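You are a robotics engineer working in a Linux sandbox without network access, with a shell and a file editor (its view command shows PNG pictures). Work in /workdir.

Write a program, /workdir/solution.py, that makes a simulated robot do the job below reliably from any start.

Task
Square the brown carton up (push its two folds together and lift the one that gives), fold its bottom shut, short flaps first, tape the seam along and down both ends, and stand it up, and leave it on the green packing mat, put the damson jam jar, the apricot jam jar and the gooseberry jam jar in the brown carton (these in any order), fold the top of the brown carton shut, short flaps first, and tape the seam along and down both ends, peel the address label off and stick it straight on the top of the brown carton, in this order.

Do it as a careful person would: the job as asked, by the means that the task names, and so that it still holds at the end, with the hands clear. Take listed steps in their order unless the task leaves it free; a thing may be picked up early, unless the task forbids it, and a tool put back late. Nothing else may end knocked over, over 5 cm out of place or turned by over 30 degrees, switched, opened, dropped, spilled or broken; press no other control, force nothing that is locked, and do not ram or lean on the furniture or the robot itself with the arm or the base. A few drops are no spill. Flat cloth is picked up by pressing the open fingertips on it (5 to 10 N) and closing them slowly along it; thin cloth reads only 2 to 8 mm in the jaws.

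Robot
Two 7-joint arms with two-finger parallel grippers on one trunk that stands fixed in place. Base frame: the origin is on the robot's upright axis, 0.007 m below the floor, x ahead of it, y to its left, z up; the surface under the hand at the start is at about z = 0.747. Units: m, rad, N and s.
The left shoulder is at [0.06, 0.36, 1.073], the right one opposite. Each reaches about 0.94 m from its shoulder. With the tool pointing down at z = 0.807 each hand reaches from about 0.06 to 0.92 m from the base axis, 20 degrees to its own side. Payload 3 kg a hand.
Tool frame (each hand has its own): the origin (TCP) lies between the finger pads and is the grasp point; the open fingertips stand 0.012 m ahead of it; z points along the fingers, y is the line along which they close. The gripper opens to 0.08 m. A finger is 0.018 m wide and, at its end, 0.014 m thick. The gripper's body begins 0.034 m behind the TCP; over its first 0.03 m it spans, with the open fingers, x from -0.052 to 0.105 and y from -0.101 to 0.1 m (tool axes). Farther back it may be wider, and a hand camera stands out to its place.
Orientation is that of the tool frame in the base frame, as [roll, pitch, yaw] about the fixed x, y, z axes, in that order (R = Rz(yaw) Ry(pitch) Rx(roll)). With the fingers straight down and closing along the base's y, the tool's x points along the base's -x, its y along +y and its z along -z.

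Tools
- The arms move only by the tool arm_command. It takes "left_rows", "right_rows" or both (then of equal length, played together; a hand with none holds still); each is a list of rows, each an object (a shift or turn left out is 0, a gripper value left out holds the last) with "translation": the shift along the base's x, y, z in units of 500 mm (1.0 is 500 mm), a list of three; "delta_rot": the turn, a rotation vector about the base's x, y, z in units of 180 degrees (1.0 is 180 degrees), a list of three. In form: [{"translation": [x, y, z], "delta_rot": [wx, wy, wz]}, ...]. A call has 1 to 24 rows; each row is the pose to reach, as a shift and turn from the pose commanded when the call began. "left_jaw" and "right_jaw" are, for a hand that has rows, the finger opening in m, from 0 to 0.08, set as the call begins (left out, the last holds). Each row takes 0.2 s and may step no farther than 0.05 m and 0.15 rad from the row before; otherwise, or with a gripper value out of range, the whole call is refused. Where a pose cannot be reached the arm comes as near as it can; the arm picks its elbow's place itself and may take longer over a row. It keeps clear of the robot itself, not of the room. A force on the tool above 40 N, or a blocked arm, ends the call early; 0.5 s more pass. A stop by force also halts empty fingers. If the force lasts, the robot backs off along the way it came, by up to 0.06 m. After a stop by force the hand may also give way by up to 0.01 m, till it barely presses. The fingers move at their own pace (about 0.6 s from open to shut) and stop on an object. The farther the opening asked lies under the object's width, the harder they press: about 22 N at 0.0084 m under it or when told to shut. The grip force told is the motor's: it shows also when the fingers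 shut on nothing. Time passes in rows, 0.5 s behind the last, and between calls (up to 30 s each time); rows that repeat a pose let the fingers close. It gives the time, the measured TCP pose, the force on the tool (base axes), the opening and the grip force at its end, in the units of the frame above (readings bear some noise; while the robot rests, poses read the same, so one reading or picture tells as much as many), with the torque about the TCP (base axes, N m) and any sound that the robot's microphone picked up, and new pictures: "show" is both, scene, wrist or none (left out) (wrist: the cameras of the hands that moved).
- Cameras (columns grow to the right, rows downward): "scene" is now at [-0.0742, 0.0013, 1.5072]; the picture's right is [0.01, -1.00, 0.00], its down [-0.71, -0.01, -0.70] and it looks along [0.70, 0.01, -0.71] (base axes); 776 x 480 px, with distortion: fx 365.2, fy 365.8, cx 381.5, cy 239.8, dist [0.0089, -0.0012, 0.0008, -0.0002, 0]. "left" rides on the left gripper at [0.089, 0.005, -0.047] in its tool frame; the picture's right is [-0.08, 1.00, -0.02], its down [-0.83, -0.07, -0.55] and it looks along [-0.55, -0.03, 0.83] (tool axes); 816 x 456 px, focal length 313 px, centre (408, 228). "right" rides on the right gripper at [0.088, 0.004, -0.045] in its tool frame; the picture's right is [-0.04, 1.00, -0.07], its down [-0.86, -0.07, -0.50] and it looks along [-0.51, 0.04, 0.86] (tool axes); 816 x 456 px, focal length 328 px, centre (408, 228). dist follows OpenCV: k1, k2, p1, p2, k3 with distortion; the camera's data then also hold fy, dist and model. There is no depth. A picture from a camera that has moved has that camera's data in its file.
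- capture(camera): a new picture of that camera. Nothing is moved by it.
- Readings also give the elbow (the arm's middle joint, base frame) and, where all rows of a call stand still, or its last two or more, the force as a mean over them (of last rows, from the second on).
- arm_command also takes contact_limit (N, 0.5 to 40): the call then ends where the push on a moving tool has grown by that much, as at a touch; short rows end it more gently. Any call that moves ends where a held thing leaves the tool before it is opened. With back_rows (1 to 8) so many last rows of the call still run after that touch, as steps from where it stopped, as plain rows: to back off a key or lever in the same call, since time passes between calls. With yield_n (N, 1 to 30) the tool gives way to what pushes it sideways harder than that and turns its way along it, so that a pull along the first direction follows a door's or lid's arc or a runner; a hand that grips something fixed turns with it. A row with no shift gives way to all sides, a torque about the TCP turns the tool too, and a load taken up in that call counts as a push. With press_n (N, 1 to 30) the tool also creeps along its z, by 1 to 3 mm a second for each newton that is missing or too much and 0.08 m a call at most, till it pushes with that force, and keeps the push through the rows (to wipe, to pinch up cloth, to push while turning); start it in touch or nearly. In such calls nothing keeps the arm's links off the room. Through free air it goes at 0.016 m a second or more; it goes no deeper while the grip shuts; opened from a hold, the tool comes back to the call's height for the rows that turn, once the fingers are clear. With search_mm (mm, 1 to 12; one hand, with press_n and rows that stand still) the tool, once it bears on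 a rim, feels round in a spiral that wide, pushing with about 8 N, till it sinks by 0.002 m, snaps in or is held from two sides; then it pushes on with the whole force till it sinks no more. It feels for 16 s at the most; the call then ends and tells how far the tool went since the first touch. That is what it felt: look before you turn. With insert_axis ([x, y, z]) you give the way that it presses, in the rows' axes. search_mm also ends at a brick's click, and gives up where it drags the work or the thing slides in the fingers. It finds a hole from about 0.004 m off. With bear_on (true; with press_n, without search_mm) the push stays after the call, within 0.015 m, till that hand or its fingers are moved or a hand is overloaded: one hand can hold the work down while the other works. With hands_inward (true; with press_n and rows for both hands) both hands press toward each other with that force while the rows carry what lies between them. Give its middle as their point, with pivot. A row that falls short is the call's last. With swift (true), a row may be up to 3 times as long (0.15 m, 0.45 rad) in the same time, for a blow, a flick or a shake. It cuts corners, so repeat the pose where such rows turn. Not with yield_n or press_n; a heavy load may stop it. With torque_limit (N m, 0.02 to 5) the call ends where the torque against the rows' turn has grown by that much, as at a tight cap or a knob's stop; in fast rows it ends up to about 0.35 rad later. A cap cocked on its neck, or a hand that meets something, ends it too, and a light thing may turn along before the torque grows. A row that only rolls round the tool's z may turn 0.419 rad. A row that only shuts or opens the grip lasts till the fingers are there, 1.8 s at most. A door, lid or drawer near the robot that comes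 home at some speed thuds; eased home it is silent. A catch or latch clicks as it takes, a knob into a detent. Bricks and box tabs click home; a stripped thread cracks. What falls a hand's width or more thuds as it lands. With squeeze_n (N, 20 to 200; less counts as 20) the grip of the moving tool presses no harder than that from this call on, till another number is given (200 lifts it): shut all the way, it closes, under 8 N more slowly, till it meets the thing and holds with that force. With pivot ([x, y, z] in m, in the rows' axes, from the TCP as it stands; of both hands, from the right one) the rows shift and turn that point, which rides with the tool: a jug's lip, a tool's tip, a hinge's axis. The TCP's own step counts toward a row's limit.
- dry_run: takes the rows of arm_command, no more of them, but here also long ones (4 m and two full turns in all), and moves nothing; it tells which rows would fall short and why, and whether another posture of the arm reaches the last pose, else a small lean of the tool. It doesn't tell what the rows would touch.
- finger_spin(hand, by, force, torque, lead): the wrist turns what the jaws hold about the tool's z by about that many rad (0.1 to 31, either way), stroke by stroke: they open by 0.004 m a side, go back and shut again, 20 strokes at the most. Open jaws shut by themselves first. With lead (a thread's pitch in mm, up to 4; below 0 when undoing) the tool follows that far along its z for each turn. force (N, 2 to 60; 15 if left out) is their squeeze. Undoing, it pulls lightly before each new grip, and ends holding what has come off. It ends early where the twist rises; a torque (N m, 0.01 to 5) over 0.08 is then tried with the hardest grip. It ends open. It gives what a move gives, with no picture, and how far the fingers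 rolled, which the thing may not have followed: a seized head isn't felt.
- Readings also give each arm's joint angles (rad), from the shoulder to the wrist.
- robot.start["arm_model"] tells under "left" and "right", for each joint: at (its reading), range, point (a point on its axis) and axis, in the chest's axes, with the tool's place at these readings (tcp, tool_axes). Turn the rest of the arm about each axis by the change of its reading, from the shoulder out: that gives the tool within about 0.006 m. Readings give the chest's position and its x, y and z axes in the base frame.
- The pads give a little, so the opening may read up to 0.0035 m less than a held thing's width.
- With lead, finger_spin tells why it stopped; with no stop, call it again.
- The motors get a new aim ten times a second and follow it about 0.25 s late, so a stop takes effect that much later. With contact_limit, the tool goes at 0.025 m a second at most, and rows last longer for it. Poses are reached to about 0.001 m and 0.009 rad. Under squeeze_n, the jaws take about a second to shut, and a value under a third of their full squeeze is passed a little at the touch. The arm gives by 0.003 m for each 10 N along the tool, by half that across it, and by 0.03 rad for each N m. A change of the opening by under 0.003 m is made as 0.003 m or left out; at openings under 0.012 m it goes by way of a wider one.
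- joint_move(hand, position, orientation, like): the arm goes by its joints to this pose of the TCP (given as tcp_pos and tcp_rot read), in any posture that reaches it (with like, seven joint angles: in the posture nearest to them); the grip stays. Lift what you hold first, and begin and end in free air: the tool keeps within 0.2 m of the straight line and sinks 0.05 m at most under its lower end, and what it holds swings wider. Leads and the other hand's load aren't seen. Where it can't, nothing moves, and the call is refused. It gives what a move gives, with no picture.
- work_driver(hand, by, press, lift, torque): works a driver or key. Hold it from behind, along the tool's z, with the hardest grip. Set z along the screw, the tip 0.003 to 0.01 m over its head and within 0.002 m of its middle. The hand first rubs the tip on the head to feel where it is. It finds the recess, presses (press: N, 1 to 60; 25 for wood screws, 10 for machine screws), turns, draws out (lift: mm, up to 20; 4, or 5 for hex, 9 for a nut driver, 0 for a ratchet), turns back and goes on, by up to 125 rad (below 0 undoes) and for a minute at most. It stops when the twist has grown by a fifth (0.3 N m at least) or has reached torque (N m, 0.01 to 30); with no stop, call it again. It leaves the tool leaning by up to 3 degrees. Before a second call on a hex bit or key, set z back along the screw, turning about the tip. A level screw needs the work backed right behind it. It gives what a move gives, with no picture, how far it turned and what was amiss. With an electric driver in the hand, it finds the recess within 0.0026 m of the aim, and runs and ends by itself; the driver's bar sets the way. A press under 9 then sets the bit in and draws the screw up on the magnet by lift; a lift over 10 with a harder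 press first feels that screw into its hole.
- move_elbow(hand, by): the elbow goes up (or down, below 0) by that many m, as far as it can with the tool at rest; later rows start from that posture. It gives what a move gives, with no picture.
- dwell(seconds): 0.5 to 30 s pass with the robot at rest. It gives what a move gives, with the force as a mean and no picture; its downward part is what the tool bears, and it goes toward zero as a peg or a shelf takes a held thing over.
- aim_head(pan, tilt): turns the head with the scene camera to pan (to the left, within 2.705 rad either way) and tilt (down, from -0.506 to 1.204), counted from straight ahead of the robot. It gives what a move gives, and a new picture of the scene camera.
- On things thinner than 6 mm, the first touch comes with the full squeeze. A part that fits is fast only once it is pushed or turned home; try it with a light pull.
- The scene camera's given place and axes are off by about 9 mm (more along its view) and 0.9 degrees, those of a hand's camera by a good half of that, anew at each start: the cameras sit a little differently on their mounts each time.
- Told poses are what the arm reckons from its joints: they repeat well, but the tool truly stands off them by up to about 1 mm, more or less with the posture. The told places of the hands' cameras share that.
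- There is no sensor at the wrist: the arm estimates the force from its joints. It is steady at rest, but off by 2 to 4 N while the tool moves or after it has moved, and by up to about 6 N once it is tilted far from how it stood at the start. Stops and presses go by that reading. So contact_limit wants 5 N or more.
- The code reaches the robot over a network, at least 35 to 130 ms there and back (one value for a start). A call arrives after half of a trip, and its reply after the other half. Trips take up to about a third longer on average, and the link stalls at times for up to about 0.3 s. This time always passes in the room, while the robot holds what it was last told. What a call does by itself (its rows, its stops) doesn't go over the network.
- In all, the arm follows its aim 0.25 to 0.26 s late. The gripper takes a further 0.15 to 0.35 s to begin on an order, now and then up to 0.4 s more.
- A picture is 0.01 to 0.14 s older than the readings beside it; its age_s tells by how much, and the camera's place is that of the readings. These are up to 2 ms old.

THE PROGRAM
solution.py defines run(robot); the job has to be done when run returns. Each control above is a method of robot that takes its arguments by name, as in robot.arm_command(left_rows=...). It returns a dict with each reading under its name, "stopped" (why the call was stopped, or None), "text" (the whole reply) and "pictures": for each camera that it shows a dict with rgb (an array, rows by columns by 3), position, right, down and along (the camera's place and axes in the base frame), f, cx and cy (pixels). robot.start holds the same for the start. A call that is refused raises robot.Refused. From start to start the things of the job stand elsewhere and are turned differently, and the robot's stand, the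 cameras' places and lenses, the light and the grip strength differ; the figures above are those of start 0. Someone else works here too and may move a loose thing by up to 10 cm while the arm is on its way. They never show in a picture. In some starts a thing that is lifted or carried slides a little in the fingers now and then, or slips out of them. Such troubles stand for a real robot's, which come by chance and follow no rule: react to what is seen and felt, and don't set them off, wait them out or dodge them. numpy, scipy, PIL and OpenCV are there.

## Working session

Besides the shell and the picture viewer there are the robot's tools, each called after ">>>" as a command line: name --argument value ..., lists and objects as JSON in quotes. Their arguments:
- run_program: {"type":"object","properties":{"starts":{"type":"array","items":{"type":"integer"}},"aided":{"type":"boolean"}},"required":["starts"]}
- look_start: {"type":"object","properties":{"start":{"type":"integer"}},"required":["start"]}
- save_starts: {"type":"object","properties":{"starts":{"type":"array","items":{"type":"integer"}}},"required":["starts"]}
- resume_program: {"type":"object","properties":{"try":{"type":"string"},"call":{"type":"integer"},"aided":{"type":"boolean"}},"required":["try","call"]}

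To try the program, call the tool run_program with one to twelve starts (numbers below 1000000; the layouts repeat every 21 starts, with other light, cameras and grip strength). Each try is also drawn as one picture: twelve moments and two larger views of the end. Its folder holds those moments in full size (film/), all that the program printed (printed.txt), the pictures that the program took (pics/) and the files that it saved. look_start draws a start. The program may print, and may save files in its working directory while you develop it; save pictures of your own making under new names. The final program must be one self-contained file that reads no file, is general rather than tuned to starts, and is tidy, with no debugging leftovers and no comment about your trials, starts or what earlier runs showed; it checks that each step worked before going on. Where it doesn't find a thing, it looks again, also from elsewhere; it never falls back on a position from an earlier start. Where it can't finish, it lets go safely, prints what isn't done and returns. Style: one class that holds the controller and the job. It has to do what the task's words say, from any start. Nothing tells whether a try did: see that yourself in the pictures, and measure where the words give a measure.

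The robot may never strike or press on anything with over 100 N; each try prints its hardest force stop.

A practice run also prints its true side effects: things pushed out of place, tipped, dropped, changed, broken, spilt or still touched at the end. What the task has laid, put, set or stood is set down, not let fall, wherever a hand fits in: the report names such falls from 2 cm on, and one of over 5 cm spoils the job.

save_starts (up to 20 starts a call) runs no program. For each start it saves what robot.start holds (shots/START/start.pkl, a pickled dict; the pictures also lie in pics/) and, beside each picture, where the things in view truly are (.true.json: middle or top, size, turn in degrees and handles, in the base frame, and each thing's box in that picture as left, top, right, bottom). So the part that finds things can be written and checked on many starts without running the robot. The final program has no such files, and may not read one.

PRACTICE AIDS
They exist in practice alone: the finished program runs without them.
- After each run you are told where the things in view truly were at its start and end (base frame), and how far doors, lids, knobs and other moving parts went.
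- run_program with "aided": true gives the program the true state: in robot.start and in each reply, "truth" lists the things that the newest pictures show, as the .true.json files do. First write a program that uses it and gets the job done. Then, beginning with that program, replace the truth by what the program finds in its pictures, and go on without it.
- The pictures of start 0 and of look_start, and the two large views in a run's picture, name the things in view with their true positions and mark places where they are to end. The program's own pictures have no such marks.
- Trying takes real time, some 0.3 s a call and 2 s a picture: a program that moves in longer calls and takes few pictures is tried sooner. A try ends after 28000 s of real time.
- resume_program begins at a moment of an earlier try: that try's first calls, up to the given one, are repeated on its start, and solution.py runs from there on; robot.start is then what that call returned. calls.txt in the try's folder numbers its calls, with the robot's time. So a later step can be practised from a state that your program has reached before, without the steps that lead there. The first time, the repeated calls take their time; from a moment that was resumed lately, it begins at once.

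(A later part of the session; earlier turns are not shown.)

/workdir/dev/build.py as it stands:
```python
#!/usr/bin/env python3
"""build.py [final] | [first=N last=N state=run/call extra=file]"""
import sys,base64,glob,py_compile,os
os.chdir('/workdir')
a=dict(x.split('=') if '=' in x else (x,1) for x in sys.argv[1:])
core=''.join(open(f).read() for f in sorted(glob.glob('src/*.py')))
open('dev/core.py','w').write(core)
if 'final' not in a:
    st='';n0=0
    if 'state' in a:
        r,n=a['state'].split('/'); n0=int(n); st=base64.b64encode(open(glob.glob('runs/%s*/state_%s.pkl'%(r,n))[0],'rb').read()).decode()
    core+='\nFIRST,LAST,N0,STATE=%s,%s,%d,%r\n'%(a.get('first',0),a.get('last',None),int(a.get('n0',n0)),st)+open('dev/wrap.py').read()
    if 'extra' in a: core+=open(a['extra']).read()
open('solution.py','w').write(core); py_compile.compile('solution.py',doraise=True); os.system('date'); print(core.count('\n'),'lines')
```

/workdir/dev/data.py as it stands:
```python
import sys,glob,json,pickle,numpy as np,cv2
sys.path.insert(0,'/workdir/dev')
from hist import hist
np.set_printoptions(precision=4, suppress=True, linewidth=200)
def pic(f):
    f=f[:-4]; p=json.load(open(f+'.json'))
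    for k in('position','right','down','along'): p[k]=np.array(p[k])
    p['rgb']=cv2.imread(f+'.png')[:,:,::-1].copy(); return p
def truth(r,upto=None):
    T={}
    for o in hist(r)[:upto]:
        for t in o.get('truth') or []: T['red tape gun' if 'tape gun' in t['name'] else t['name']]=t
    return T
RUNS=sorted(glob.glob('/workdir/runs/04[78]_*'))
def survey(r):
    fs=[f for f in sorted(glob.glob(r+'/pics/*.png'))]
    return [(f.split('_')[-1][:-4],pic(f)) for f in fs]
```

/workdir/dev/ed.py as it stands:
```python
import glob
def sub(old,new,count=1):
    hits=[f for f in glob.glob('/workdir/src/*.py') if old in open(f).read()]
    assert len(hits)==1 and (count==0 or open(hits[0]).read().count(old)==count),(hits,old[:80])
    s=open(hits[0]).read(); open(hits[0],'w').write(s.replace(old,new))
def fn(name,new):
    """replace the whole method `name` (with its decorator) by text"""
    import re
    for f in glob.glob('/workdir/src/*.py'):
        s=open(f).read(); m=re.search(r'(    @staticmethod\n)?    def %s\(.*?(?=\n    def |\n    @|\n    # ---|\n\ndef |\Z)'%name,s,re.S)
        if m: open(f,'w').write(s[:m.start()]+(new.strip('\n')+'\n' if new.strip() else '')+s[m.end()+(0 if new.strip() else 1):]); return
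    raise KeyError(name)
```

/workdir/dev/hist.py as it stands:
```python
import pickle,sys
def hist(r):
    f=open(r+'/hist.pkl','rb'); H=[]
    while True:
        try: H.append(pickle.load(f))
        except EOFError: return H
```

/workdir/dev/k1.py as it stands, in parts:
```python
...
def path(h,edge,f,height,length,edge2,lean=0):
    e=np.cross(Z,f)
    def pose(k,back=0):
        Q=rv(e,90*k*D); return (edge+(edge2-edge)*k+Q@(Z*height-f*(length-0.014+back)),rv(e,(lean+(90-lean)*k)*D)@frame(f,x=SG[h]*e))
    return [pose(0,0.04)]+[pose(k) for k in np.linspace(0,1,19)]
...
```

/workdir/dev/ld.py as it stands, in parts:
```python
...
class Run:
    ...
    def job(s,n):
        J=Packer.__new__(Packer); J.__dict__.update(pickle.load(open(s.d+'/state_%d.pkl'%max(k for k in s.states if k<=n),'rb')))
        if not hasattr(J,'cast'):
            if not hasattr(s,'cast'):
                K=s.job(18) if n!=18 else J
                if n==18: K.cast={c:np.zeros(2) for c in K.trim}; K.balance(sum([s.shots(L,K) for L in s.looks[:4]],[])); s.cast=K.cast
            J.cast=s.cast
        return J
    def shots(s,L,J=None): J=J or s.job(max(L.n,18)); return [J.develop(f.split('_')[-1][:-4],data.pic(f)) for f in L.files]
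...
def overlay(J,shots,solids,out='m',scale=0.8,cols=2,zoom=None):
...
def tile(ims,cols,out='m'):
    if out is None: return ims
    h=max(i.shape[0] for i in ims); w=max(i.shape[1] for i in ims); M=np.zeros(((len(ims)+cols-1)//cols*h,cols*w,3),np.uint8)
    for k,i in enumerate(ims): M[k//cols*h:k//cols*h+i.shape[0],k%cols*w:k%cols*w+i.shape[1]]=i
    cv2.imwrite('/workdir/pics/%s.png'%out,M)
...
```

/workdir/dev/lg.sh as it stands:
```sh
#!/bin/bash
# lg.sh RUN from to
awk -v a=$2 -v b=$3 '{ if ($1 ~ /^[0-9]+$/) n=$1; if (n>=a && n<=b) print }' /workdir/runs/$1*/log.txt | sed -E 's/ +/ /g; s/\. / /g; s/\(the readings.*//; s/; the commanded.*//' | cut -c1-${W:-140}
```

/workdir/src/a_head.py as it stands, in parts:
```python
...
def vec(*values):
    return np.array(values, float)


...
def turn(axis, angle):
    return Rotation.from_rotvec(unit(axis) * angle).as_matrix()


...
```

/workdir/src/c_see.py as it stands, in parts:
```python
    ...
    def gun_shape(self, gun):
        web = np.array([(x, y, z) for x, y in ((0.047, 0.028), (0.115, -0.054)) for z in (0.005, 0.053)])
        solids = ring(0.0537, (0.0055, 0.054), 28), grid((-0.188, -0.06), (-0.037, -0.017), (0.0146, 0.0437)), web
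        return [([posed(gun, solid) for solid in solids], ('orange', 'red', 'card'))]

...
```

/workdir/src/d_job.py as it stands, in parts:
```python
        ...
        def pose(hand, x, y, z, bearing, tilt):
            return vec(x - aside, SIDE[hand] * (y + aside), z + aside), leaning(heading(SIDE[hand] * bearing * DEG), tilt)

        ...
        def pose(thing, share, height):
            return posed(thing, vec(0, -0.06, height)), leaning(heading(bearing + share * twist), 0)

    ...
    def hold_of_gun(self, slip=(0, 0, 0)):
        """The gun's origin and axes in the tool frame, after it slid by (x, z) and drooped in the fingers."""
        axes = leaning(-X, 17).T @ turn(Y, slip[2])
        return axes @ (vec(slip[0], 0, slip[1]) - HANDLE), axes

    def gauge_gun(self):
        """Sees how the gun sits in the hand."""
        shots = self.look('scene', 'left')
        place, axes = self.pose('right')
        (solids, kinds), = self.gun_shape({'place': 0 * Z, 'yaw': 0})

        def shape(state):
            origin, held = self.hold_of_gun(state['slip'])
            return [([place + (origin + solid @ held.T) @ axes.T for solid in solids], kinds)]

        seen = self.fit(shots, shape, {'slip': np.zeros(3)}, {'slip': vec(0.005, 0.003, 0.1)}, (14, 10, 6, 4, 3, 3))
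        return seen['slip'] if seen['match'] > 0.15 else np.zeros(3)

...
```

```bash
cd /workdir/dev; export OMP_NUM_THREADS=1; ./lg.sh 059_start66 474 496 | cut -c1-150; grep -h slip ../runs/059*/log.txt | tr -s ' ' | tr '\n' ' '; cat > _a.py <<'E'
from ld import *
R=Run('059_start66'); ims=[]
for L in [L for L in R.looks if L.who=='gauge_gun'][1:]:
    J=R.job(L.n); sh=R.shots(L,J); J.reply=L.reply; J.look=lambda *a:sh; slip=J.gauge_gun(); print(L.n,slip,L.T.get('red tape gun'))
    place,axes=J.pose('right'); (solids,kinds),=J.gun_shape({'place':0*Z,'yaw':0}); o,h=J.hold_of_gun(slip)
    S=[place+(o+s@h.T)@axes.T for s in solids]
    ims+=overlay(J,sh,S,None,scale=2,zoom=(S[0].mean(0),200,170))
tile(ims,4)
E
python _a.py
```

```text
474 t773 swing<hover:254 R[ 0.694 -0.522 0.939] F[-1 0 2] w0.0800 
475 t774 hover<home_in:1040 R[ 0.706 -0.508 0.88 ] F[-2 0 1] w0.0800 
476 t775 wait<look:206 L[0.64 0.175 1.09 ] F[0 0 1] w0.0800 R[ 0.706 -0.508 0.879] F[-1 0 1] w0.0800 
 homed tape gun [ 0.752 -0.414 0.75 ] 49.3 0.56 [([0.737, -0.447, 0.779], 49.0)]
479 t777 take_gun<act:1043 R[ 0.72 -0.491 0.809] F[-1 0 0] w0.0500 
480 t779 take_gun<act:1044 R[ 0.727 -0.485 0.779] F[ 0 -1 2] w0.0500 
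481 t781 grip<grasp:198 R[ 0.727 -0.485 0.779] F[0 0 1] w0.0221 
482 t782 take_gun<act:1046 R[ 0.727 -0.485 0.799] F[ 0 1 -3] w0.0221 
483 t785 take_gun<act:1047 R[ 0.697 -0.519 0.928] F[ 0 0 -4] w0.0221 
484 t790 lay_tape<lay_tape:1112 R[ 0.631 -0.279 1.068] F[ 0 0 -5] w0.0221 
485 t791 wait<look:206 L[0.64 0.175 1.09 ] F[ 0 -1 1] w0.0800 R[ 0.631 -0.279 1.068] F[ 0 0 -5] w0.0221 
 slip [ 0.001 0.001 -0.19 ]
488 t794 swing<lay_tape:254 L[ 0.616 -0.054 0.975] F[ 0 -2 0] w0.0800 
489 t795 wait<look:206 L[ 0.615 -0.055 0.975] F[ 0 -2 0] w0.0800 R[ 0.631 -0.279 1.068] F[ 0 1 -5] w0.0221 
492 t798 lay_tape<lay_tape:1116 L[ 0.616 -0.055 0.91 ] F[-1 -2 1] w0.0699 
493 t800 lay_tape<lay_tape:1117 L[ 0.616 -0.056 0.864] F[-3 -2 12] w0.0433 
494 t804 lay_tape<lay_tape:1118 R[ 0.82 -0.075 1.017] F[-1 0 -5] w0.0221 
495 t806 roll<press_on:1097 R[ 0.831 -0.076 0.987] F[-2 0 -4] w0.0221 
496 t806 roll<press_on:1097 R[ 0.827 -0.075 0.987] F[ 1 1 -5] w0.0221 
 slip [ 0. 0. -0.005]  slip [-0.002 0. -0.01 ]  slip [0.001 0. 0.006]  slip [ 0.001 0.001 -0.19 ]  slip [ 0.001 -0. 0.006]  slip [-0. 0.001 -0. ]  slip [-0.001 0.001 -0.001]  slip [-0.001 0.002 -0.013]  slip [ 0.001 0.002 -0.006]  slip [-0. 0.001 -0.006]  slip [-0. 0.001 -0.002]  slip [ 0.001 0. -0.002]  slip [ 0. -0. 0.001]  slip [0.001 0. 0.003]  slip [-0.001 -0. -0.001] 487 [ 0.001  0.001 -0.19 ] {'name': 'red tape gun', 'centre': [0.67, -0.282, 1.065], 'size': [0.307, 0.125, 0.058], 'yaw': -5.0, 'tilt': 90, 'foot_top_z': [0.933, 1.196], 'handles': [[0.581, -0.274, 1.097]]}
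581 [ 0.001 -0.     0.006] {'name': 'red tape gun', 'centre': [0.668, -0.283, 1.064], 'size': [0.307, 0.125, 0.058], 'yaw': -6.0, 'tilt': 90, 'foot_top_z': [0.933, 1.196], 'handles': [[0.579, -0.274, 1.096]]}
```

View /workdir/pics/m.png

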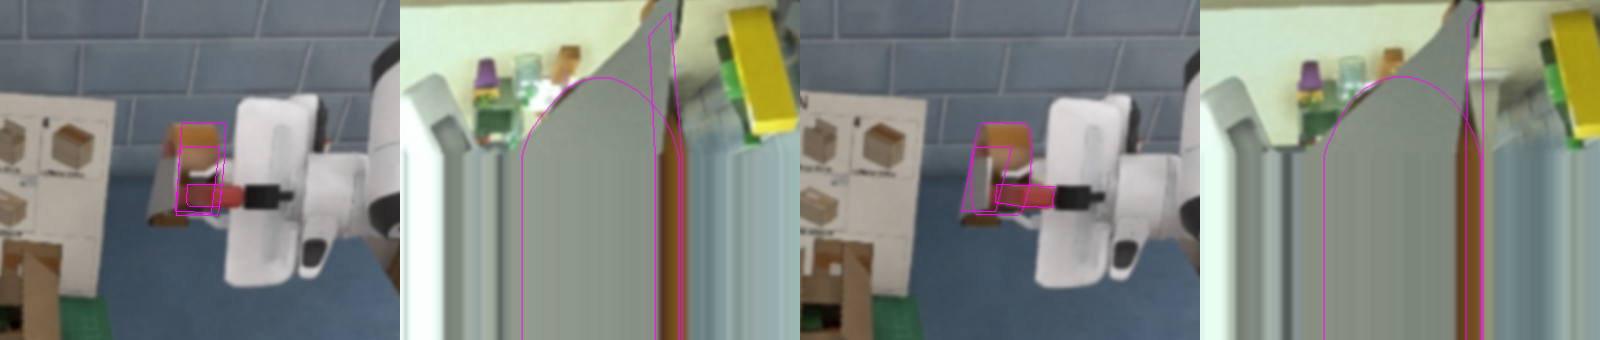

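```bash
cd /workdir/dev; export OMP_NUM_THREADS=1; cat > _a.py <<'E'
from ld import *
import json
ims=[]
for d in sorted(glob.glob('/workdir/runs/0[2-5]*')):
    if not os.path.exists(d+'/hist.pkl'): continue
    for f in sorted(glob.glob(d+'/pics/*right.png')):
        im=cv2.imread(f); r=(im[...,2]>1.8*im[...,1].astype(float)+10).mean()
        if r>0.12: print(f,round(r,2)); ims.append(cv2.resize(im,None,fx=.5,fy=.5))
    if len(ims)>=6: break
if ims: tile(ims[-6:],3)
E
timeout 500 python _a.py; ls ../runs/028*/pics ../runs/027*/pics | head -30
```

```text
/workdir/runs/051_start0/pics/416_right.png 0.13
/workdir/runs/051_start0/pics/428_right.png 0.12
../runs/027_start0/pics:
225_scene.json
225_scene.png
229_left.json
229_left.png
230_scene.json
230_scene.png
235_scene.json
235_scene.png
240_scene.json
240_scene.png

../runs/028_start0/pics:
226_scene.json
226_scene.png
234_left.json
234_left.png
235_scene.json
235_scene.png
240_scene.json
240_scene.png
253_scene.json
253_scene.png
```

View /workdir/pics/m.png

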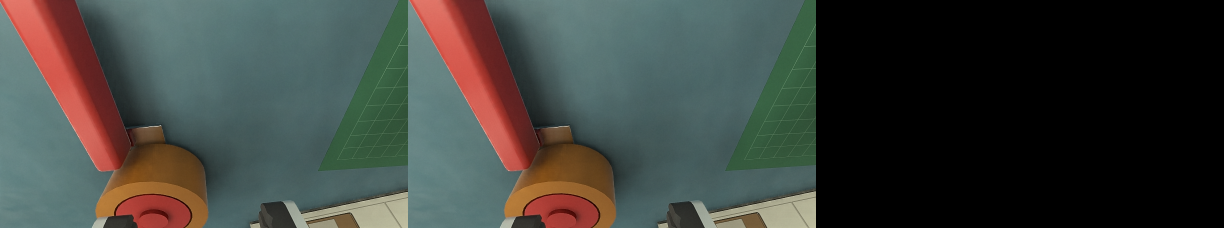

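```bash
cd /workdir/dev; export OMP_NUM_THREADS=1; cat > _e.py <<'E'
from ed import *
sub("""        seen = self.fit(shots, shape, {'slip': np.zeros(3)}, {'slip': vec(0.005, 0.003, 0.1)}, (14, 10, 6, 4, 3, 3))
        return seen['slip'] if seen['match'] > 0.15 else np.zeros(3)""","""        fits = [self.fit(shots, shape, {'slip': droop * Z}, {'slip': vec(0.005, 0.003, 0.04)}, (6, 4, 3, 3))
                for droop in (0, -0.1, 0.1, -0.2, 0.2)]
        seen = max(fits, key=lambda fitted: fitted['match'] * (1 - 1.5 * abs(fitted['slip'][2])))
        return seen['slip'] if seen['match'] > 0.12 else np.zeros(3)""")
E
python _e.py; cat > t_gauge.py <<'E'
from ld import *
for g in sys.argv[1:]:
  for d in sorted(glob.glob('/workdir/runs/'+g)):
    R=Run(d)
    for L in [L for L in R.looks if L.who=='gauge_gun']:
        J=R.job(L.n); sh=R.shots(L,J); J.reply=L.reply; J.look=lambda *a:sh; P,A=J.pose('right'); out=[]; f=J.fit; M=[]
        def fit(*a): o=f(*a); M.append(o['match']); return o
        J.fit=fit
        for dx,a in((0,0),(0,-0.12),(0.008,0.06)):
            J.pose=lambda h:(P+dx*A[:,0],A@turn(Y,a)); out.append((J.gauge_gun()*(1000,1000,100)).round().astype(int))
        print(R.name[-2:],L.n,*out,np.round(M[:5],2))
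E
python t_gauge.py '059*'
```

```text
64 200 [0 0 0] [ 0  0 11] [ 1  0 -8] [0.37 0.29 0.25 0.18 0.21]
64 511 [-2  0 -1] [-2  0 10] [ 3  0 -4] [0.39 0.36 0.3  0.25 0.21]
66 203 [1 0 0] [ 1  0 12] [ 1  0 -7] [0.48 0.37 0.34 0.24 0.28]
66 487 [-1 -1  0] [-1 -1 12] [ 1  0 -4] [0.29 0.18 0.21 0.2  0.14]
66 581 [-2 -1  0] [ 0  0 12] [ 1  0 -4] [0.27 0.19 0.18 0.21 0.14]
67 200 [0 1 0] [ 0  1 11] [ 0  1 -8] [0.51 0.38 0.34 0.26 0.24]
67 478 [-1  1  0] [-1  1 11] [-1  1 -4] [0.27 0.18 0.18 0.22 0.12]
69 215 [-1  2 -1] [-1  1  9] [ -1   0 -11] [0.28 0.29 0.19 0.24 0.12]
69 468 [ 1  2 -1] [1 1 9] [  1   1 -10] [0.3  0.24 0.21 0.1  0.2 ]
70 252 [0 1 0] [ 0  0 10] [ 1  0 -9] [0.32 0.26 0.24 0.1  0.14]
70 518 [0 1 0] [ 0  1 10] [ 4  2 -3] [0.33 0.25 0.27 0.25 0.2 ]
72 202 [1 0 0] [ 1  0 11] [ 1 -1 -8] [0.41 0.37 0.33 0.16 0.24]
73 202 [0 0 0] [ 0  0 12] [ 1 -1 -7] [0.58 0.48 0.45 0.29 0.27]
73 481 [1 1 0] [ 1  0 12] [ 0  1 -2] [0.33 0.2  0.27 0.14 0.19]
73 556 [-1  0  0] [-1  0 11] [ 1 -1 -7] [0.37 0.25 0.26 0.14 0.29]
```

```bash
cd /workdir/dev; export OMP_NUM_THREADS=1; cat > t_slip.py <<'E'
from ld import *
for g in sys.argv[1:]:
  for d in sorted(glob.glob('/workdir/runs/'+g)):
    R=Run(d); out=[]
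    for L in [L for L in R.looks if L.who=='gauge_gun' and 'red tape gun' in L.T]:
        J=R.job(L.n); J.reply=L.reply; P,A=J.pose('right'); o,h=J.hold_of_gun()
        out.append((((vec(*L.T['red tape gun']['centre'])-P)@A-o)@h*1000+(36.6,9.8,-29)).round().astype(int))
    print(R.name,*out)
E
python t_slip.py '059*'; ./lg.sh 059_start73 486 530 | cut -c1-100 | sed 's/<[a-z_]*:[0-9]*//'
```

```text
059_start64 [1 0 1] [0 0 0]
059_start65
059_start66 [ 2 -1  0] [ 1  0 -1] [2 0 0]
059_start67 [ 0 -1 -1] [ 0 -1  0]
059_start69 [1 1 1] [2 1 0]
059_start70 [2 0 0] [2 1 0]
059_start72 [ 2  1 -1]
059_start73 [ 1  0 -2] [ 1  0 -1] [ 2  0 -1]
486 t752 lay_tape L[ 0.614 -0.177 0.901] F[3 3 3] w0.0694 
487 t755 lay_tape L[ 0.613 -0.179 0.855] F[ 3 2 12] w0.0433 
488 t759 lay_tape R[ 0.819 -0.193 1.007] F[-2 6 -6] w0.0218 
489 t760 roll R[ 0.83 -0.194 0.979] F[-4 5 -4] w0.0218 
490 t761 roll R[ 0.826 -0.195 0.98 ] F[-1 5 -5] w0.0218 
491 t762 roll R[ 0.823 -0.193 0.979] F[ 1 5 -6] w0.0218 
492 t762 roll R[ 0.821 -0.193 0.98 ] F[ 4 6 -6] w0.0218 ~ heard: rip 
493 t763 roll R[ 0.827 -0.194 0.98 ] F[-2 5 -6] w0.0218 
494 t764 roll R[ 0.829 -0.194 0.996] F[-2 6 -6] w0.0218 
495 t765 roll R[ 0.826 -0.194 0.997] F[-1 6 -5] w0.0218 
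496 t766 roll R[ 0.823 -0.194 0.996] F[ 2 5 -4] w0.0218 
497 t767 roll R[ 0.821 -0.193 0.996] F[ 3 4 -6] w0.0218 
498 t767 roll R[ 0.818 -0.194 0.996] F[ 6 6 -6] w0.0218 
499 t768 roll R[ 0.816 -0.193 0.996] F[ 6 5 -4] w0.0222 
500 t769 roll R[ 0.811 -0.193 0.997] F[ 8 6 -4] w0.0222 
501 t770 roll R[ 0.827 -0.194 0.996] F[-3 5 -6] w0.0218 
502 t772 roll R[ 0.829 -0.194 1.01 ] F[-3 5 -5] w0.0218 
503 t772 roll R[ 0.826 -0.194 1.01 ] F[-1 5 -6] w0.0218 
504 t773 roll R[ 0.823 -0.194 1.011] F[ 1 5 -5] w0.0218 ~ heard: rip 
505 t774 roll R[ 0.827 -0.194 1.011] F[-3 6 -5] w0.0218 
506 t776 roll R[ 0.786 -0.191 1.04 ] F[-2 6 -4] w0.0218 
507 t777 touch R[ 0.786 -0.191 1.038] F[-2 6 -3] w0.0218 
508 t778 touch R[ 0.787 -0.191 1.036] F[-1 5 -4] w0.0218 
509 t778 touch R[ 0.786 -0.191 1.036] F[-2 5 -4] w0.0218 
510 t779 touch R[ 0.787 -0.19 1.034] F[-2 5 -4] w0.0218 
511 t780 touch R[ 0.787 -0.191 1.033] F[-2 5 -2] w0.0218 
512 t781 touch R[ 0.786 -0.191 1.033] F[-1 5 3] w0.0218 ~ heard: rip 
513 t786 roll R[ 0.693 -0.184 1.033] F[2 5 2] w0.0218 ~ heard: rip, rip, rip 
514 t787 roll R[ 0.685 -0.183 1.033] F[2 5 1] w0.0218 ~ heard: rip 
515 t790 lay_tape L[ 0.731 -0.134 0.886] F[-1 6 1] w0.0800 
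516 t792 lay_tape L[ 0.731 -0.137 0.855] F[-1 7 11] w0.0800 
517 t798 roll R[ 0.595 -0.177 1.032] F[1 5 6] w0.0218 ~ heard: rip, rip, rip, rip 
518 t800 roll R[ 0.566 -0.174 1.032] F[1 6 3] w0.0218 ~ heard: rip 
519 t805 roll R[ 0.419 -0.162 0.976] F[-2 8 -5] w0.0218 
520 t807 roll R[ 0.43 -0.163 0.951] F[-4 6 -6] w0.0218 
521 t808 roll R[ 0.437 -0.164 0.951] F[-5 8 -7] w0.0218 ~ heard: rip 
522 t809 roll R[ 0.419 -0.163 0.947] F[-1 6 -6] w0.0218 
523 t810 roll R[ 0.429 -0.164 0.938] F[-3 5 -7] w0.0218 
524 t811 roll R[ 0.437 -0.164 0.937] F[-4 6 -4] w0.0218 ~ heard: rip 
525 t812 roll R[ 0.419 -0.163 0.933] F[-1 7 -6] w0.0218 
526 t814 roll R[ 0.43 -0.163 0.92 ] F[-4 7 -4] w0.0218 
527 t815 roll R[ 0.437 -0.164 0.92 ] F[-5 8 -6] w0.0218 ~ heard: rip 
528 t816 roll R[ 0.419 -0.162 0.916] F[ 0 6 -6] w0.0218 
529 t821 roll R[ 0.432 -0.364 1.04 ] F[-2 8 -7] w0.0218 ~ heard: snap 
530 t823 lay_tape L[ 0.695 -0.076 0.987] F[1 1 0] w0.0800 
 cover ends False
```

```bash
cd /workdir/dev; export OMP_NUM_THREADS=1; python mock.py 11 19 -q; ./build.py
```

```text
tip_up:928 r jump min -0.106 [11]
return_gun:1097 r jump min -1.836 all
crease_top:1265 l arms min -0.002 all
slide_to:951 r REACH min -0.005 [19]
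lay_tape:1153 r jump min -0.034 [19]
return_gun:1096 r jump min -0.346 [19]
crease_top:1256 l jump min -0.216 [19]
crease_top:1263 r arms min -0.001 [19]
crease_top:1270 l arms min 0.004 [19]
crease_top:1270 r arms min 0.002 [19]
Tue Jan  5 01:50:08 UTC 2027
1485 lines
```

>>> run_program --starts '[74,75,76,78,79,80,81,82,83,68,71,77]' --aided true

```text
start 74: the program ran to its end; ended at 1060 s after 647 calls; force stops 0; side effects: none; picture: runs/064_start74/film.png
truly, at the start (base frame, m): brown carton middle [0.696, 0.057, 0.739], turned -99.0 degrees; green packing mat top [0.732, -0.029, 0.737], turned -93.0 degrees; damson jam jar middle [0.572, -0.25, 0.769], turned 46.0 degrees; brown carton inside top [0.654, 0.064, 0.811], turned -99.0 degrees; apricot jam jar middle [0.682, -0.257, 0.769], turned -90.0 degrees; gooseberry jam jar middle [0.752, -0.269, 0.769], turned -86.0 degrees; address label middle [0.678, 0.269, 0.812], turned -93.0 degrees; red tape gun middle [0.765, -0.396, 0.766], turned 0.0 degrees; brown carton left bottom flap middle [0.622, 0.1, 0.745], turned to 0.0 degrees (shut 90.0, open 0.0); label feeder middle [0.717, 0.267, 0.775], turned -93.0 degrees; brown carton front bottom flap middle [0.613, 0.071, 0.739], turned to 0.0 degrees (shut 90.0, open 0.0); brown carton right bottom flap middle [0.589, -0.097, 0.742], turned to -0.0 degrees (shut 90.0, open 0.0); brown carton right wall middle [0.668, -0.111, 0.742], turned to 2.0 degrees (shut 90.0, open 0.0); brown carton back bottom flap middle [0.59, -0.067, 0.748], turned to 0.0 degrees (shut 90.0, open 0.0); brown carton left wall middle [0.701, 0.087, 0.745], turned to 2.0 degrees (shut 90.0, open 0.0); brown carton back wall middle [0.673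, -0.081, 0.748], turned to 178.0 degrees (shut 90.0, open 0.0)
truly, at the end (base frame, m): brown carton middle [0.686, -0.004, 0.787], turned -3.0 degrees; green packing mat top [0.732, -0.029, 0.737], turned -93.0 degrees; address label middle [0.647, -0.039, 0.837], turned -93.0 degrees; brown carton back top flap middle [0.681, -0.112, 0.835], turned to 90.2 degrees (shut 90.0, open 0.0); brown carton front top flap middle [0.684, -0.04, 0.835], turned to 90.2 degrees (shut 90.0, open 0.0); label feeder middle [0.717, 0.267, 0.775], turned -93.0 degrees; brown carton back wall middle [0.679, -0.148, 0.787], turned to 90.5 degrees (shut 90.0, open 0.0); brown carton left top flap middle [0.616, -0.072, 0.832], turned to 89.9 degrees (shut 90.0, open 0.0); red tape gun middle [0.766, -0.397, 0.766], turned 0.0 degrees; brown carton right top flap middle [0.748, -0.08, 0.832], turned to 89.9 degrees (shut 90.0, open 0.0); brown carton left wall middle [0.581, -0.07, 0.787], turned to 89.5 degrees (shut 90.0, open 0.0); brown carton right wall middle [0.784, -0.081, 0.787], turned to 89.5 degrees (shut 90.0, open 0.0)
truly, parts that move: brown carton left bottom flap turns from 90 (shut) to 0 (open) degrees: 0 at the start, 0 to 152.4 on the way, 89.8 at the end; brown carton front bottom flap turns from 90 (shut) to 0 (open) degrees: 0 at the start, 0 to 90.5 on the way, 90.1 at the end; brown carton right bottom flap turns from 90 (shut) to 0 (open) degrees: -0 at the start, -0 to 150.7 on the way, 89.8 at the end; brown carton right wall turns from 90 (shut) to 0 (open) degrees: 2 at the start, 2 to 135 on the way, 89.5 at the end; brown carton back bottom flap turns from 90 (shut) to 0 (open) degrees: 0 at the start, -0.4 to 90.5 on the way, 90.1 at the end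; brown carton left wall turns from 90 (shut) to 0 (open) degrees: 2 at the start, 2 to 135 on the way, 89.5 at the end; brown carton back wall turns from 90 (shut) to 0 (open) degrees: 178 at the start, 45 to 178 on the way, 90.5 at the end; brown carton right top flap turns from 90 (shut) to 0 (open) degrees: -0 at the start, -0.3 to 90 on the way, 89.9 at the end
The carton is packed, taped and labelled.

start 75: the program ran to its end; ended at 1067 s after 632 calls; force stops 0; side effects: none; picture: runs/064_start75/film.png
truly, at the start (base frame, m): brown carton middle [0.687, -0.117, 0.734], turned -68.0 degrees; green packing mat top [0.744, -0.14, 0.732], turned -95.0 degrees; damson jam jar middle [0.619, -0.431, 0.764], turned -97.0 degrees; brown carton inside top [0.648, -0.132, 0.806], turned -68.0 degrees; apricot jam jar middle [0.742, -0.388, 0.764], turned -30.0 degrees; gooseberry jam jar middle [0.871, -0.391, 0.764], turned 118.0 degrees; address label middle [0.646, 0.184, 0.807], turned -124.0 degrees; brown carton right bottom flap middle [0.675, -0.304, 0.736], turned to -0.0 degrees (shut 90.0, open 0.0); brown carton back bottom flap middle [0.66, -0.278, 0.743], turned to 0.0 degrees (shut 90.0, open 0.0); label feeder middle [0.679, 0.162, 0.77], turned -124.0 degrees; brown carton left bottom flap middle [0.602, -0.118, 0.74], turned to 0.0 degrees (shut 90.0, open 0.0); brown carton left wall middle [0.676, -0.089, 0.74], turned to 2.0 degrees (shut 90.0, open 0.0); brown carton front bottom flap middle [0.609, -0.147, 0.734], turned to 0.0 degrees (shut 90.0, open 0.0); brown carton back wall middle [0.738, -0.247, 0.743], turned to 178.0 degrees (shut 90.0, open 0.0); red tape gun middle [0.815, -0.526, 0.761],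 turned 1.0 degrees; brown carton left top flap middle [0.75, -0.059, 0.74], turned to 0.0 degrees (shut 90.0, open 0.0)
truly, at the end (base frame, m): brown carton middle [0.701, -0.071, 0.782], turned -3.0 degrees; address label middle [0.66, -0.104, 0.832], turned -94.0 degrees; label feeder middle [0.679, 0.162, 0.77], turned -124.0 degrees; brown carton front top flap middle [0.699, -0.107, 0.83], turned to 90.2 degrees (shut 90.0, open 0.0); brown carton back top flap middle [0.696, -0.179, 0.83], turned to 90.2 degrees (shut 90.0, open 0.0); brown carton back wall middle [0.694, -0.215, 0.782], turned to 90.4 degrees (shut 90.0, open 0.0); brown carton left top flap middle [0.631, -0.139, 0.826], turned to 89.9 degrees (shut 90.0, open 0.0); brown carton right top flap middle [0.764, -0.147, 0.826], turned to 89.9 degrees (shut 90.0, open 0.0); red tape gun middle [0.815, -0.529, 0.761], turned 2.0 degrees; brown carton left wall middle [0.596, -0.137, 0.782], turned to 89.6 degrees (shut 90.0, open 0.0); brown carton right wall middle [0.799, -0.149, 0.782], turned to 89.6 degrees (shut 90.0, open 0.0)
truly, parts that move: brown carton right bottom flap turns from 90 (shut) to 0 (open) degrees: -0 at the start, -0 to 147.9 on the way, 89.7 at the end; brown carton back bottom flap turns from 90 (shut) to 0 (open) degrees: 0 at the start, -0.2 to 90.5 on the way, 90 at the end; brown carton left bottom flap turns from 90 (shut) to 0 (open) degrees: 0 at the start, 0 to 153.1 on the way, 89.7 at the end; brown carton left wall turns from 90 (shut) to 0 (open) degrees: 2 at the start, 2 to 135 on the way, 89.6 at the end; brown carton front bottom flap turns from 90 (shut) to 0 (open) degrees: 0 at the start, 0 to 90.5 on the way, 90.1 at the end; brown carton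 back wall turns from 90 (shut) to 0 (open) degrees: 178 at the start, 45 to 178 on the way, 90.4 at the end; brown carton left top flap turns from 90 (shut) to 0 (open) degrees: 0 at the start, -104.5 to 90.1 on the way, 89.9 at the end; brown carton front top flap turns from 90 (shut) to 0 (open) degrees: 0 at the start, -102.5 to 90.3 on the way, 90.2 at the end
The carton is packed, taped and labelled.

start 76: the program ran to its end; ended at 975 s after 584 calls; force stops 0; side effects: none; picture: runs/064_start76/film.png
truly, at the start (base frame, m): brown carton middle [0.692, 0.072, 0.743], turned -82.0 degrees; green packing mat top [0.759, -0.04, 0.741], turned -83.0 degrees; damson jam jar middle [0.62, -0.248, 0.774], turned -72.0 degrees; brown carton inside top [0.65, 0.066, 0.815], turned -82.0 degrees; apricot jam jar middle [0.717, -0.283, 0.774], turned -155.0 degrees; gooseberry jam jar middle [0.797, -0.26, 0.774], turned -98.0 degrees; address label middle [0.657, 0.245, 0.816], turned -83.0 degrees; label feeder middle [0.696, 0.25, 0.779], turned -83.0 degrees; brown carton left bottom flap middle [0.609, 0.091, 0.749], turned to 0.0 degrees (shut 90.0, open 0.0); brown carton front bottom flap middle [0.609, 0.06, 0.743], turned to 0.0 degrees (shut 90.0, open 0.0); brown carton left wall middle [0.688, 0.102, 0.749], turned to 2.0 degrees (shut 90.0, open 0.0); brown carton left top flap middle [0.767, 0.113, 0.749], turned to 0.0 degrees (shut 90.0, open 0.0); brown carton front top flap middle [0.775, 0.084, 0.743], turned to 0.0 degrees (shut 90.0, open 0.0); brown carton right bottom flap middle [0.637, -0.108, 0.745], turned to -0.0 degrees (shut 90.0, open 0.0); brown carton back bottom flap middle [0.629, -0.078, 0.752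], turned to 0.0 degrees (shut 90.0, open 0.0); brown carton back wall middle [0.712, -0.066, 0.752], turned to 178.0 degrees (shut 90.0, open 0.0)
truly, at the end (base frame, m): brown carton middle [0.719, -0.024, 0.791], turned -1.0 degrees; green packing mat top [0.759, -0.04, 0.741], turned -83.0 degrees; address label middle [0.682, -0.06, 0.841], turned -93.0 degrees; brown carton back top flap middle [0.716, -0.132, 0.839], turned to 90.2 degrees (shut 90.0, open 0.0); brown carton front top flap middle [0.718, -0.06, 0.839], turned to 90.2 degrees (shut 90.0, open 0.0); label feeder middle [0.696, 0.25, 0.779], turned -83.0 degrees; brown carton back wall middle [0.715, -0.168, 0.791], turned to 89.9 degrees (shut 90.0, open 0.0); brown carton left top flap middle [0.651, -0.095, 0.835], turned to 89.9 degrees (shut 90.0, open 0.0); brown carton right top flap middle [0.783, -0.097, 0.835], turned to 89.9 degrees (shut 90.0, open 0.0); red tape gun middle [0.852, -0.418, 0.77], turned 63.0 degrees; brown carton left wall middle [0.615, -0.094, 0.791], turned to 90.1 degrees (shut 90.0, open 0.0); brown carton right wall middle [0.819, -0.099, 0.791], turned to 90.1 degrees (shut 90.0, open 0.0)
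truly, parts that move: brown carton left bottom flap turns from 90 (shut) to 0 (open) degrees: 0 at the start, 0 to 152.3 on the way, 89.7 at the end; brown carton front bottom flap turns from 90 (shut) to 0 (open) degrees: 0 at the start, 0 to 90.5 on the way, 90 at the end; brown carton left wall turns from 90 (shut) to 0 (open) degrees: 2 at the start, 2 to 135 on the way, 90.1 at the end; brown carton left top flap turns from 90 (shut) to 0 (open) degrees: 0 at the start, -105 to 90.2 on the way, 89.9 at the end; brown carton front top flap turns from 90 (shut) to 0 (open) degrees: 0 at the start, -102.9 to 90.3 on the way, 90.2 at the end; brown carton right bottom flap turns from 90 (shut) to 0 (open) degrees: -0 at the start, -0 to 149.2 on the way, 89.7 at the end; brown carton back bottom flap turns from 90 (shut) to 0 (open) degrees: 0 at the start, -0.1 to 90.5 on the way, 90 at the end; brown carton back wall turns from 90 (shut) to 0 (open) degrees: 178 at the start, 45 to 178 on the way, 89.9 at the end
The carton is packed, taped and labelled.

start 78: the program ran to its end; ended at 906 s after 569 calls; force stops 0; side effects: none; picture: runs/064_start78/film.png
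truly, at the start (base frame, m): brown carton middle [0.697, 0.016, 0.741], turned -86.0 degrees; green packing mat top [0.759, -0.055, 0.739], turned -95.0 degrees; damson jam jar middle [0.642, -0.276, 0.77], turned 61.0 degrees; brown carton inside top [0.655, 0.013, 0.812], turned -86.0 degrees; apricot jam jar middle [0.607, -0.381, 0.77], turned -123.0 degrees; gooseberry jam jar middle [0.792, -0.273, 0.77], turned -96.0 degrees; address label middle [0.736, 0.204, 0.814], turned -72.0 degrees; brown carton back bottom flap middle [0.623, -0.129, 0.749], turned to 0.0 degrees (shut 90.0, open 0.0); brown carton back wall middle [0.706, -0.123, 0.749], turned to 178.0 degrees (shut 90.0, open 0.0); brown carton left bottom flap middle [0.615, 0.041, 0.747], turned to 0.0 degrees (shut 90.0, open 0.0); brown carton front bottom flap middle [0.613, 0.011, 0.741], turned to 0.0 degrees (shut 90.0, open 0.0); brown carton back top flap middle [0.79, -0.118, 0.749], turned to 0.0 degrees (shut 90.0, open 0.0); brown carton left wall middle [0.695, 0.046, 0.747], turned to 2.0 degrees (shut 90.0, open 0.0); label feeder middle [0.774, 0.216, 0.776], turned -72.0 degrees; brown carton left top flap middle [0.775, 0.052, 0.747], turned to 0.0 degrees (shut 90.0, open 0.0); brown carton front top flap middle [0.781, 0.022, 0.741], turned to 0.0 degrees (shut 90.0, open 0.0)
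truly, at the end (base frame, m): brown carton middle [0.709, -0.035, 0.789], turned -1.0 degrees; address label middle [0.736, 0.204, 0.814], turned -72.0 degrees; label feeder middle [0.774, 0.216, 0.776], turned -72.0 degrees; brown carton back top flap middle [0.706, -0.143, 0.837], turned to 90.3 degrees (shut 90.0, open 0.0); brown carton left top flap middle [0.641, -0.106, 0.833], turned to 90.0 degrees (shut 90.0, open 0.0); brown carton front top flap middle [0.708, -0.071, 0.837], turned to 90.3 degrees (shut 90.0, open 0.0); brown carton back wall middle [0.705, -0.179, 0.789], turned to 89.8 degrees (shut 90.0, open 0.0); brown carton right top flap middle [0.773, -0.108, 0.833], turned to 90.0 degrees (shut 90.0, open 0.0); brown carton left wall middle [0.605, -0.105, 0.789], turned to 90.2 degrees (shut 90.0, open 0.0); brown carton right wall middle [0.809, -0.109, 0.789], turned to 90.2 degrees (shut 90.0, open 0.0); leaflet middle [1.017, 0.022, 0.872], turned -78.0 degrees
truly, parts that move: brown carton back bottom flap turns from 90 (shut) to 0 (open) degrees: 0 at the start, -0.2 to 90.5 on the way, 90.1 at the end; brown carton back wall turns from 90 (shut) to 0 (open) degrees: 178 at the start, 45 to 178 on the way, 89.8 at the end; brown carton left bottom flap turns from 90 (shut) to 0 (open) degrees: 0 at the start, 0 to 150.8 on the way, 89.8 at the end; brown carton front bottom flap turns from 90 (shut) to 0 (open) degrees: 0 at the start, 0 to 90.5 on the way, 90 at the end; brown carton back top flap turns from 90 (shut) to 0 (open) degrees: 0 at the start, -103.9 to 90.3 on the way, 90.3 at the end; brown carton left wall turns from 90 (shut) to 0 (open) degrees: 2 at the start, 2 to 135 on the way, 90.2 at the end; brown carton left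 top flap turns from 90 (shut) to 0 (open) degrees: 0 at the start, -104.5 to 90.3 on the way, 90 at the end; brown carton front top flap turns from 90 (shut) to 0 (open) degrees: 0 at the start, -103.4 to 90.3 on the way, 90.3 at the end
Not done (the label cannot be pinned down): stick the label on

start 79: the program ran to its end; ended at 902 s after 552 calls; force stops 0; side effects: none; picture: runs/064_start79/film.png
truly, at the start (base frame, m): brown carton middle [0.706, 0.049, 0.737], turned -84.0 degrees; green packing mat top [0.724, -0.019, 0.735], turned -84.0 degrees; damson jam jar middle [0.626, -0.257, 0.766], turned -78.0 degrees; brown carton inside top [0.665, 0.045, 0.809], turned -84.0 degrees; apricot jam jar middle [0.699, -0.243, 0.766], turned -124.0 degrees; gooseberry jam jar middle [0.601, -0.333, 0.766], turned -88.0 degrees; address label middle [0.625, 0.267, 0.81], turned -84.0 degrees; label feeder middle [0.664, 0.271, 0.773], turned -84.0 degrees; brown carton left bottom flap middle [0.624, 0.071, 0.743], turned to 0.0 degrees (shut 90.0, open 0.0); brown carton left wall middle [0.703, 0.079, 0.743], turned to 2.0 degrees (shut 90.0, open 0.0); brown carton front bottom flap middle [0.623, 0.041, 0.737], turned to 0.0 degrees (shut 90.0, open 0.0); brown carton left top flap middle [0.783, 0.087, 0.743], turned to 0.0 degrees (shut 90.0, open 0.0); brown carton back bottom flap middle [0.638, -0.099, 0.746], turned to 0.0 degrees (shut 90.0, open 0.0); brown carton front top flap middle [0.79, 0.058, 0.737], turned to 0.0 degrees (shut 90.0, open 0.0); brown carton back wall middle [0.721, -0.09, 0.746], turned to 178.0 degrees (shut 90.0, open 0.0)
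truly, at the end (base frame, m): brown carton middle [0.676, 0.006, 0.785], turned -1.0 degrees; green packing mat top [0.724, -0.019, 0.735], turned -84.0 degrees; address label middle [0.638, -0.03, 0.835], turned -91.0 degrees; brown carton back top flap middle [0.674, -0.102, 0.833], turned to 90.2 degrees (shut 90.0, open 0.0); brown carton front top flap middle [0.675, -0.029, 0.833], turned to 90.2 degrees (shut 90.0, open 0.0); label feeder middle [0.664, 0.271, 0.773], turned -84.0 degrees; brown carton back wall middle [0.673, -0.137, 0.785], turned to 90.1 degrees (shut 90.0, open 0.0); brown carton left top flap middle [0.608, -0.064, 0.829], turned to 89.9 degrees (shut 90.0, open 0.0); brown carton right top flap middle [0.741, -0.067, 0.829], turned to 89.9 degrees (shut 90.0, open 0.0); red tape gun middle [0.816, -0.379, 0.764], turned -14.0 degrees; brown carton left wall middle [0.573, -0.064, 0.785], turned to 89.9 degrees (shut 90.0, open 0.0); brown carton right wall middle [0.776, -0.067, 0.785], turned to 89.9 degrees (shut 90.0, open 0.0)
truly, parts that move: brown carton left bottom flap turns from 90 (shut) to 0 (open) degrees: 0 at the start, 0 to 152 on the way, 89.7 at the end; brown carton left wall turns from 90 (shut) to 0 (open) degrees: 2 at the start, 2 to 135 on the way, 89.9 at the end; brown carton front bottom flap turns from 90 (shut) to 0 (open) degrees: 0 at the start, 0 to 90.4 on the way, 90.1 at the end; brown carton left top flap turns from 90 (shut) to 0 (open) degrees: 0 at the start, -105.3 to 90 on the way, 89.9 at the end; brown carton back bottom flap turns from 90 (shut) to 0 (open) degrees: 0 at the start, -0.3 to 90.4 on the way, 90 at the end; brown carton front top flap turns from 90 (shut) to 0 (open) degrees: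 0 at the start, -103.5 to 90.3 on the way, 90.2 at the end; brown carton back wall turns from 90 (shut) to 0 (open) degrees: 178 at the start, 45 to 178 on the way, 90.1 at the end; brown carton right bottom flap turns from 90 (shut) to 0 (open) degrees: -0 at the start, -0 to 149.2 on the way, 89.7 at the end
The carton is packed, taped and labelled.

start 80: the program ran to its end; ended at 1178 s after 717 calls; force stops 0; side effects: none; picture: runs/064_start80/film.png
truly, at the start (base frame, m): brown carton middle [0.703, -0.059, 0.732], turned -95.0 degrees; green packing mat top [0.72, -0.107, 0.73], turned -95.0 degrees; damson jam jar middle [0.56, -0.369, 0.761], turned -117.0 degrees; brown carton inside top [0.661, -0.056, 0.804], turned -95.0 degrees; apricot jam jar middle [0.702, -0.331, 0.761], turned -91.0 degrees; gooseberry jam jar middle [0.897, -0.232, 0.761], turned 55.0 degrees; address label middle [0.61, 0.184, 0.805], turned -93.0 degrees; label feeder middle [0.65, 0.182, 0.768], turned -93.0 degrees; brown carton left bottom flap middle [0.626, -0.023, 0.738], turned to 0.0 degrees (shut 90.0, open 0.0); brown carton front bottom flap middle [0.62, -0.052, 0.732], turned to 0.0 degrees (shut 90.0, open 0.0); brown carton left wall middle [0.706, -0.029, 0.738], turned to 2.0 degrees (shut 90.0, open 0.0); brown carton back bottom flap middle [0.609, -0.192, 0.741], turned to 0.0 degrees (shut 90.0, open 0.0); brown carton left top flap middle [0.786, -0.036, 0.738], turned to 0.0 degrees (shut 90.0, open 0.0); brown carton back wall middle [0.692, -0.199, 0.741], turned to 178.0 degrees (shut 90.0, open 0.0); brown carton front top flap middle [0.787, -0.066, 0.732], turned to 0.0 degrees (shut 90.0, open 0.0); brown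 carton back top flap middle [0.776, -0.205, 0.741], turned to 0.0 degrees (shut 90.0, open 0.0)
truly, at the end (base frame, m): brown carton middle [0.679, -0.03, 0.78], turned -3.0 degrees; address label middle [0.64, -0.065, 0.83], turned -93.0 degrees; label feeder middle [0.65, 0.182, 0.768], turned -93.0 degrees; brown carton front top flap middle [0.677, -0.065, 0.828], turned to 90.2 degrees (shut 90.0, open 0.0); brown carton back top flap middle [0.673, -0.137, 0.828], turned to 90.2 degrees (shut 90.0, open 0.0); brown carton back wall middle [0.671, -0.173, 0.78], turned to 90.4 degrees (shut 90.0, open 0.0); brown carton left top flap middle [0.609, -0.097, 0.824], turned to 89.9 degrees (shut 90.0, open 0.0); brown carton right top flap middle [0.741, -0.105, 0.824], turned to 89.9 degrees (shut 90.0, open 0.0); brown carton left wall middle [0.573, -0.095, 0.78], turned to 89.6 degrees (shut 90.0, open 0.0); brown carton right wall middle [0.777, -0.107, 0.78], turned to 89.6 degrees (shut 90.0, open 0.0); red tape gun middle [0.853, -0.497, 0.759], turned -62.0 degrees
truly, parts that move: brown carton left bottom flap turns from 90 (shut) to 0 (open) degrees: 0 at the start, 0 to 148.6 on the way, 89.7 at the end; brown carton front bottom flap turns from 90 (shut) to 0 (open) degrees: 0 at the start, 0 to 90.4 on the way, 90 at the end; brown carton left wall turns from 90 (shut) to 0 (open) degrees: 2 at the start, 2 to 135 on the way, 89.6 at the end; brown carton back bottom flap turns from 90 (shut) to 0 (open) degrees: 0 at the start, -0.1 to 90.4 on the way, 90.1 at the end; brown carton left top flap turns from 90 (shut) to 0 (open) degrees: 0 at the start, -105.3 to 90.3 on the way, 89.9 at the end; brown carton back wall turns from 90 (shut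) to 0 (open) degrees: 178 at the start, 45 to 178 on the way, 90.4 at the end; brown carton front top flap turns from 90 (shut) to 0 (open) degrees: 0 at the start, -103.1 to 90.3 on the way, 90.2 at the end; brown carton back top flap turns from 90 (shut) to 0 (open) degrees: 0 at the start, -104 to 90.3 on the way, 90.2 at the end
The carton is packed, taped and labelled.

start 81: the program ran to its end; ended at 1343 s after 789 calls; force stops 0; side effects: none; picture: runs/064_start81/film.png
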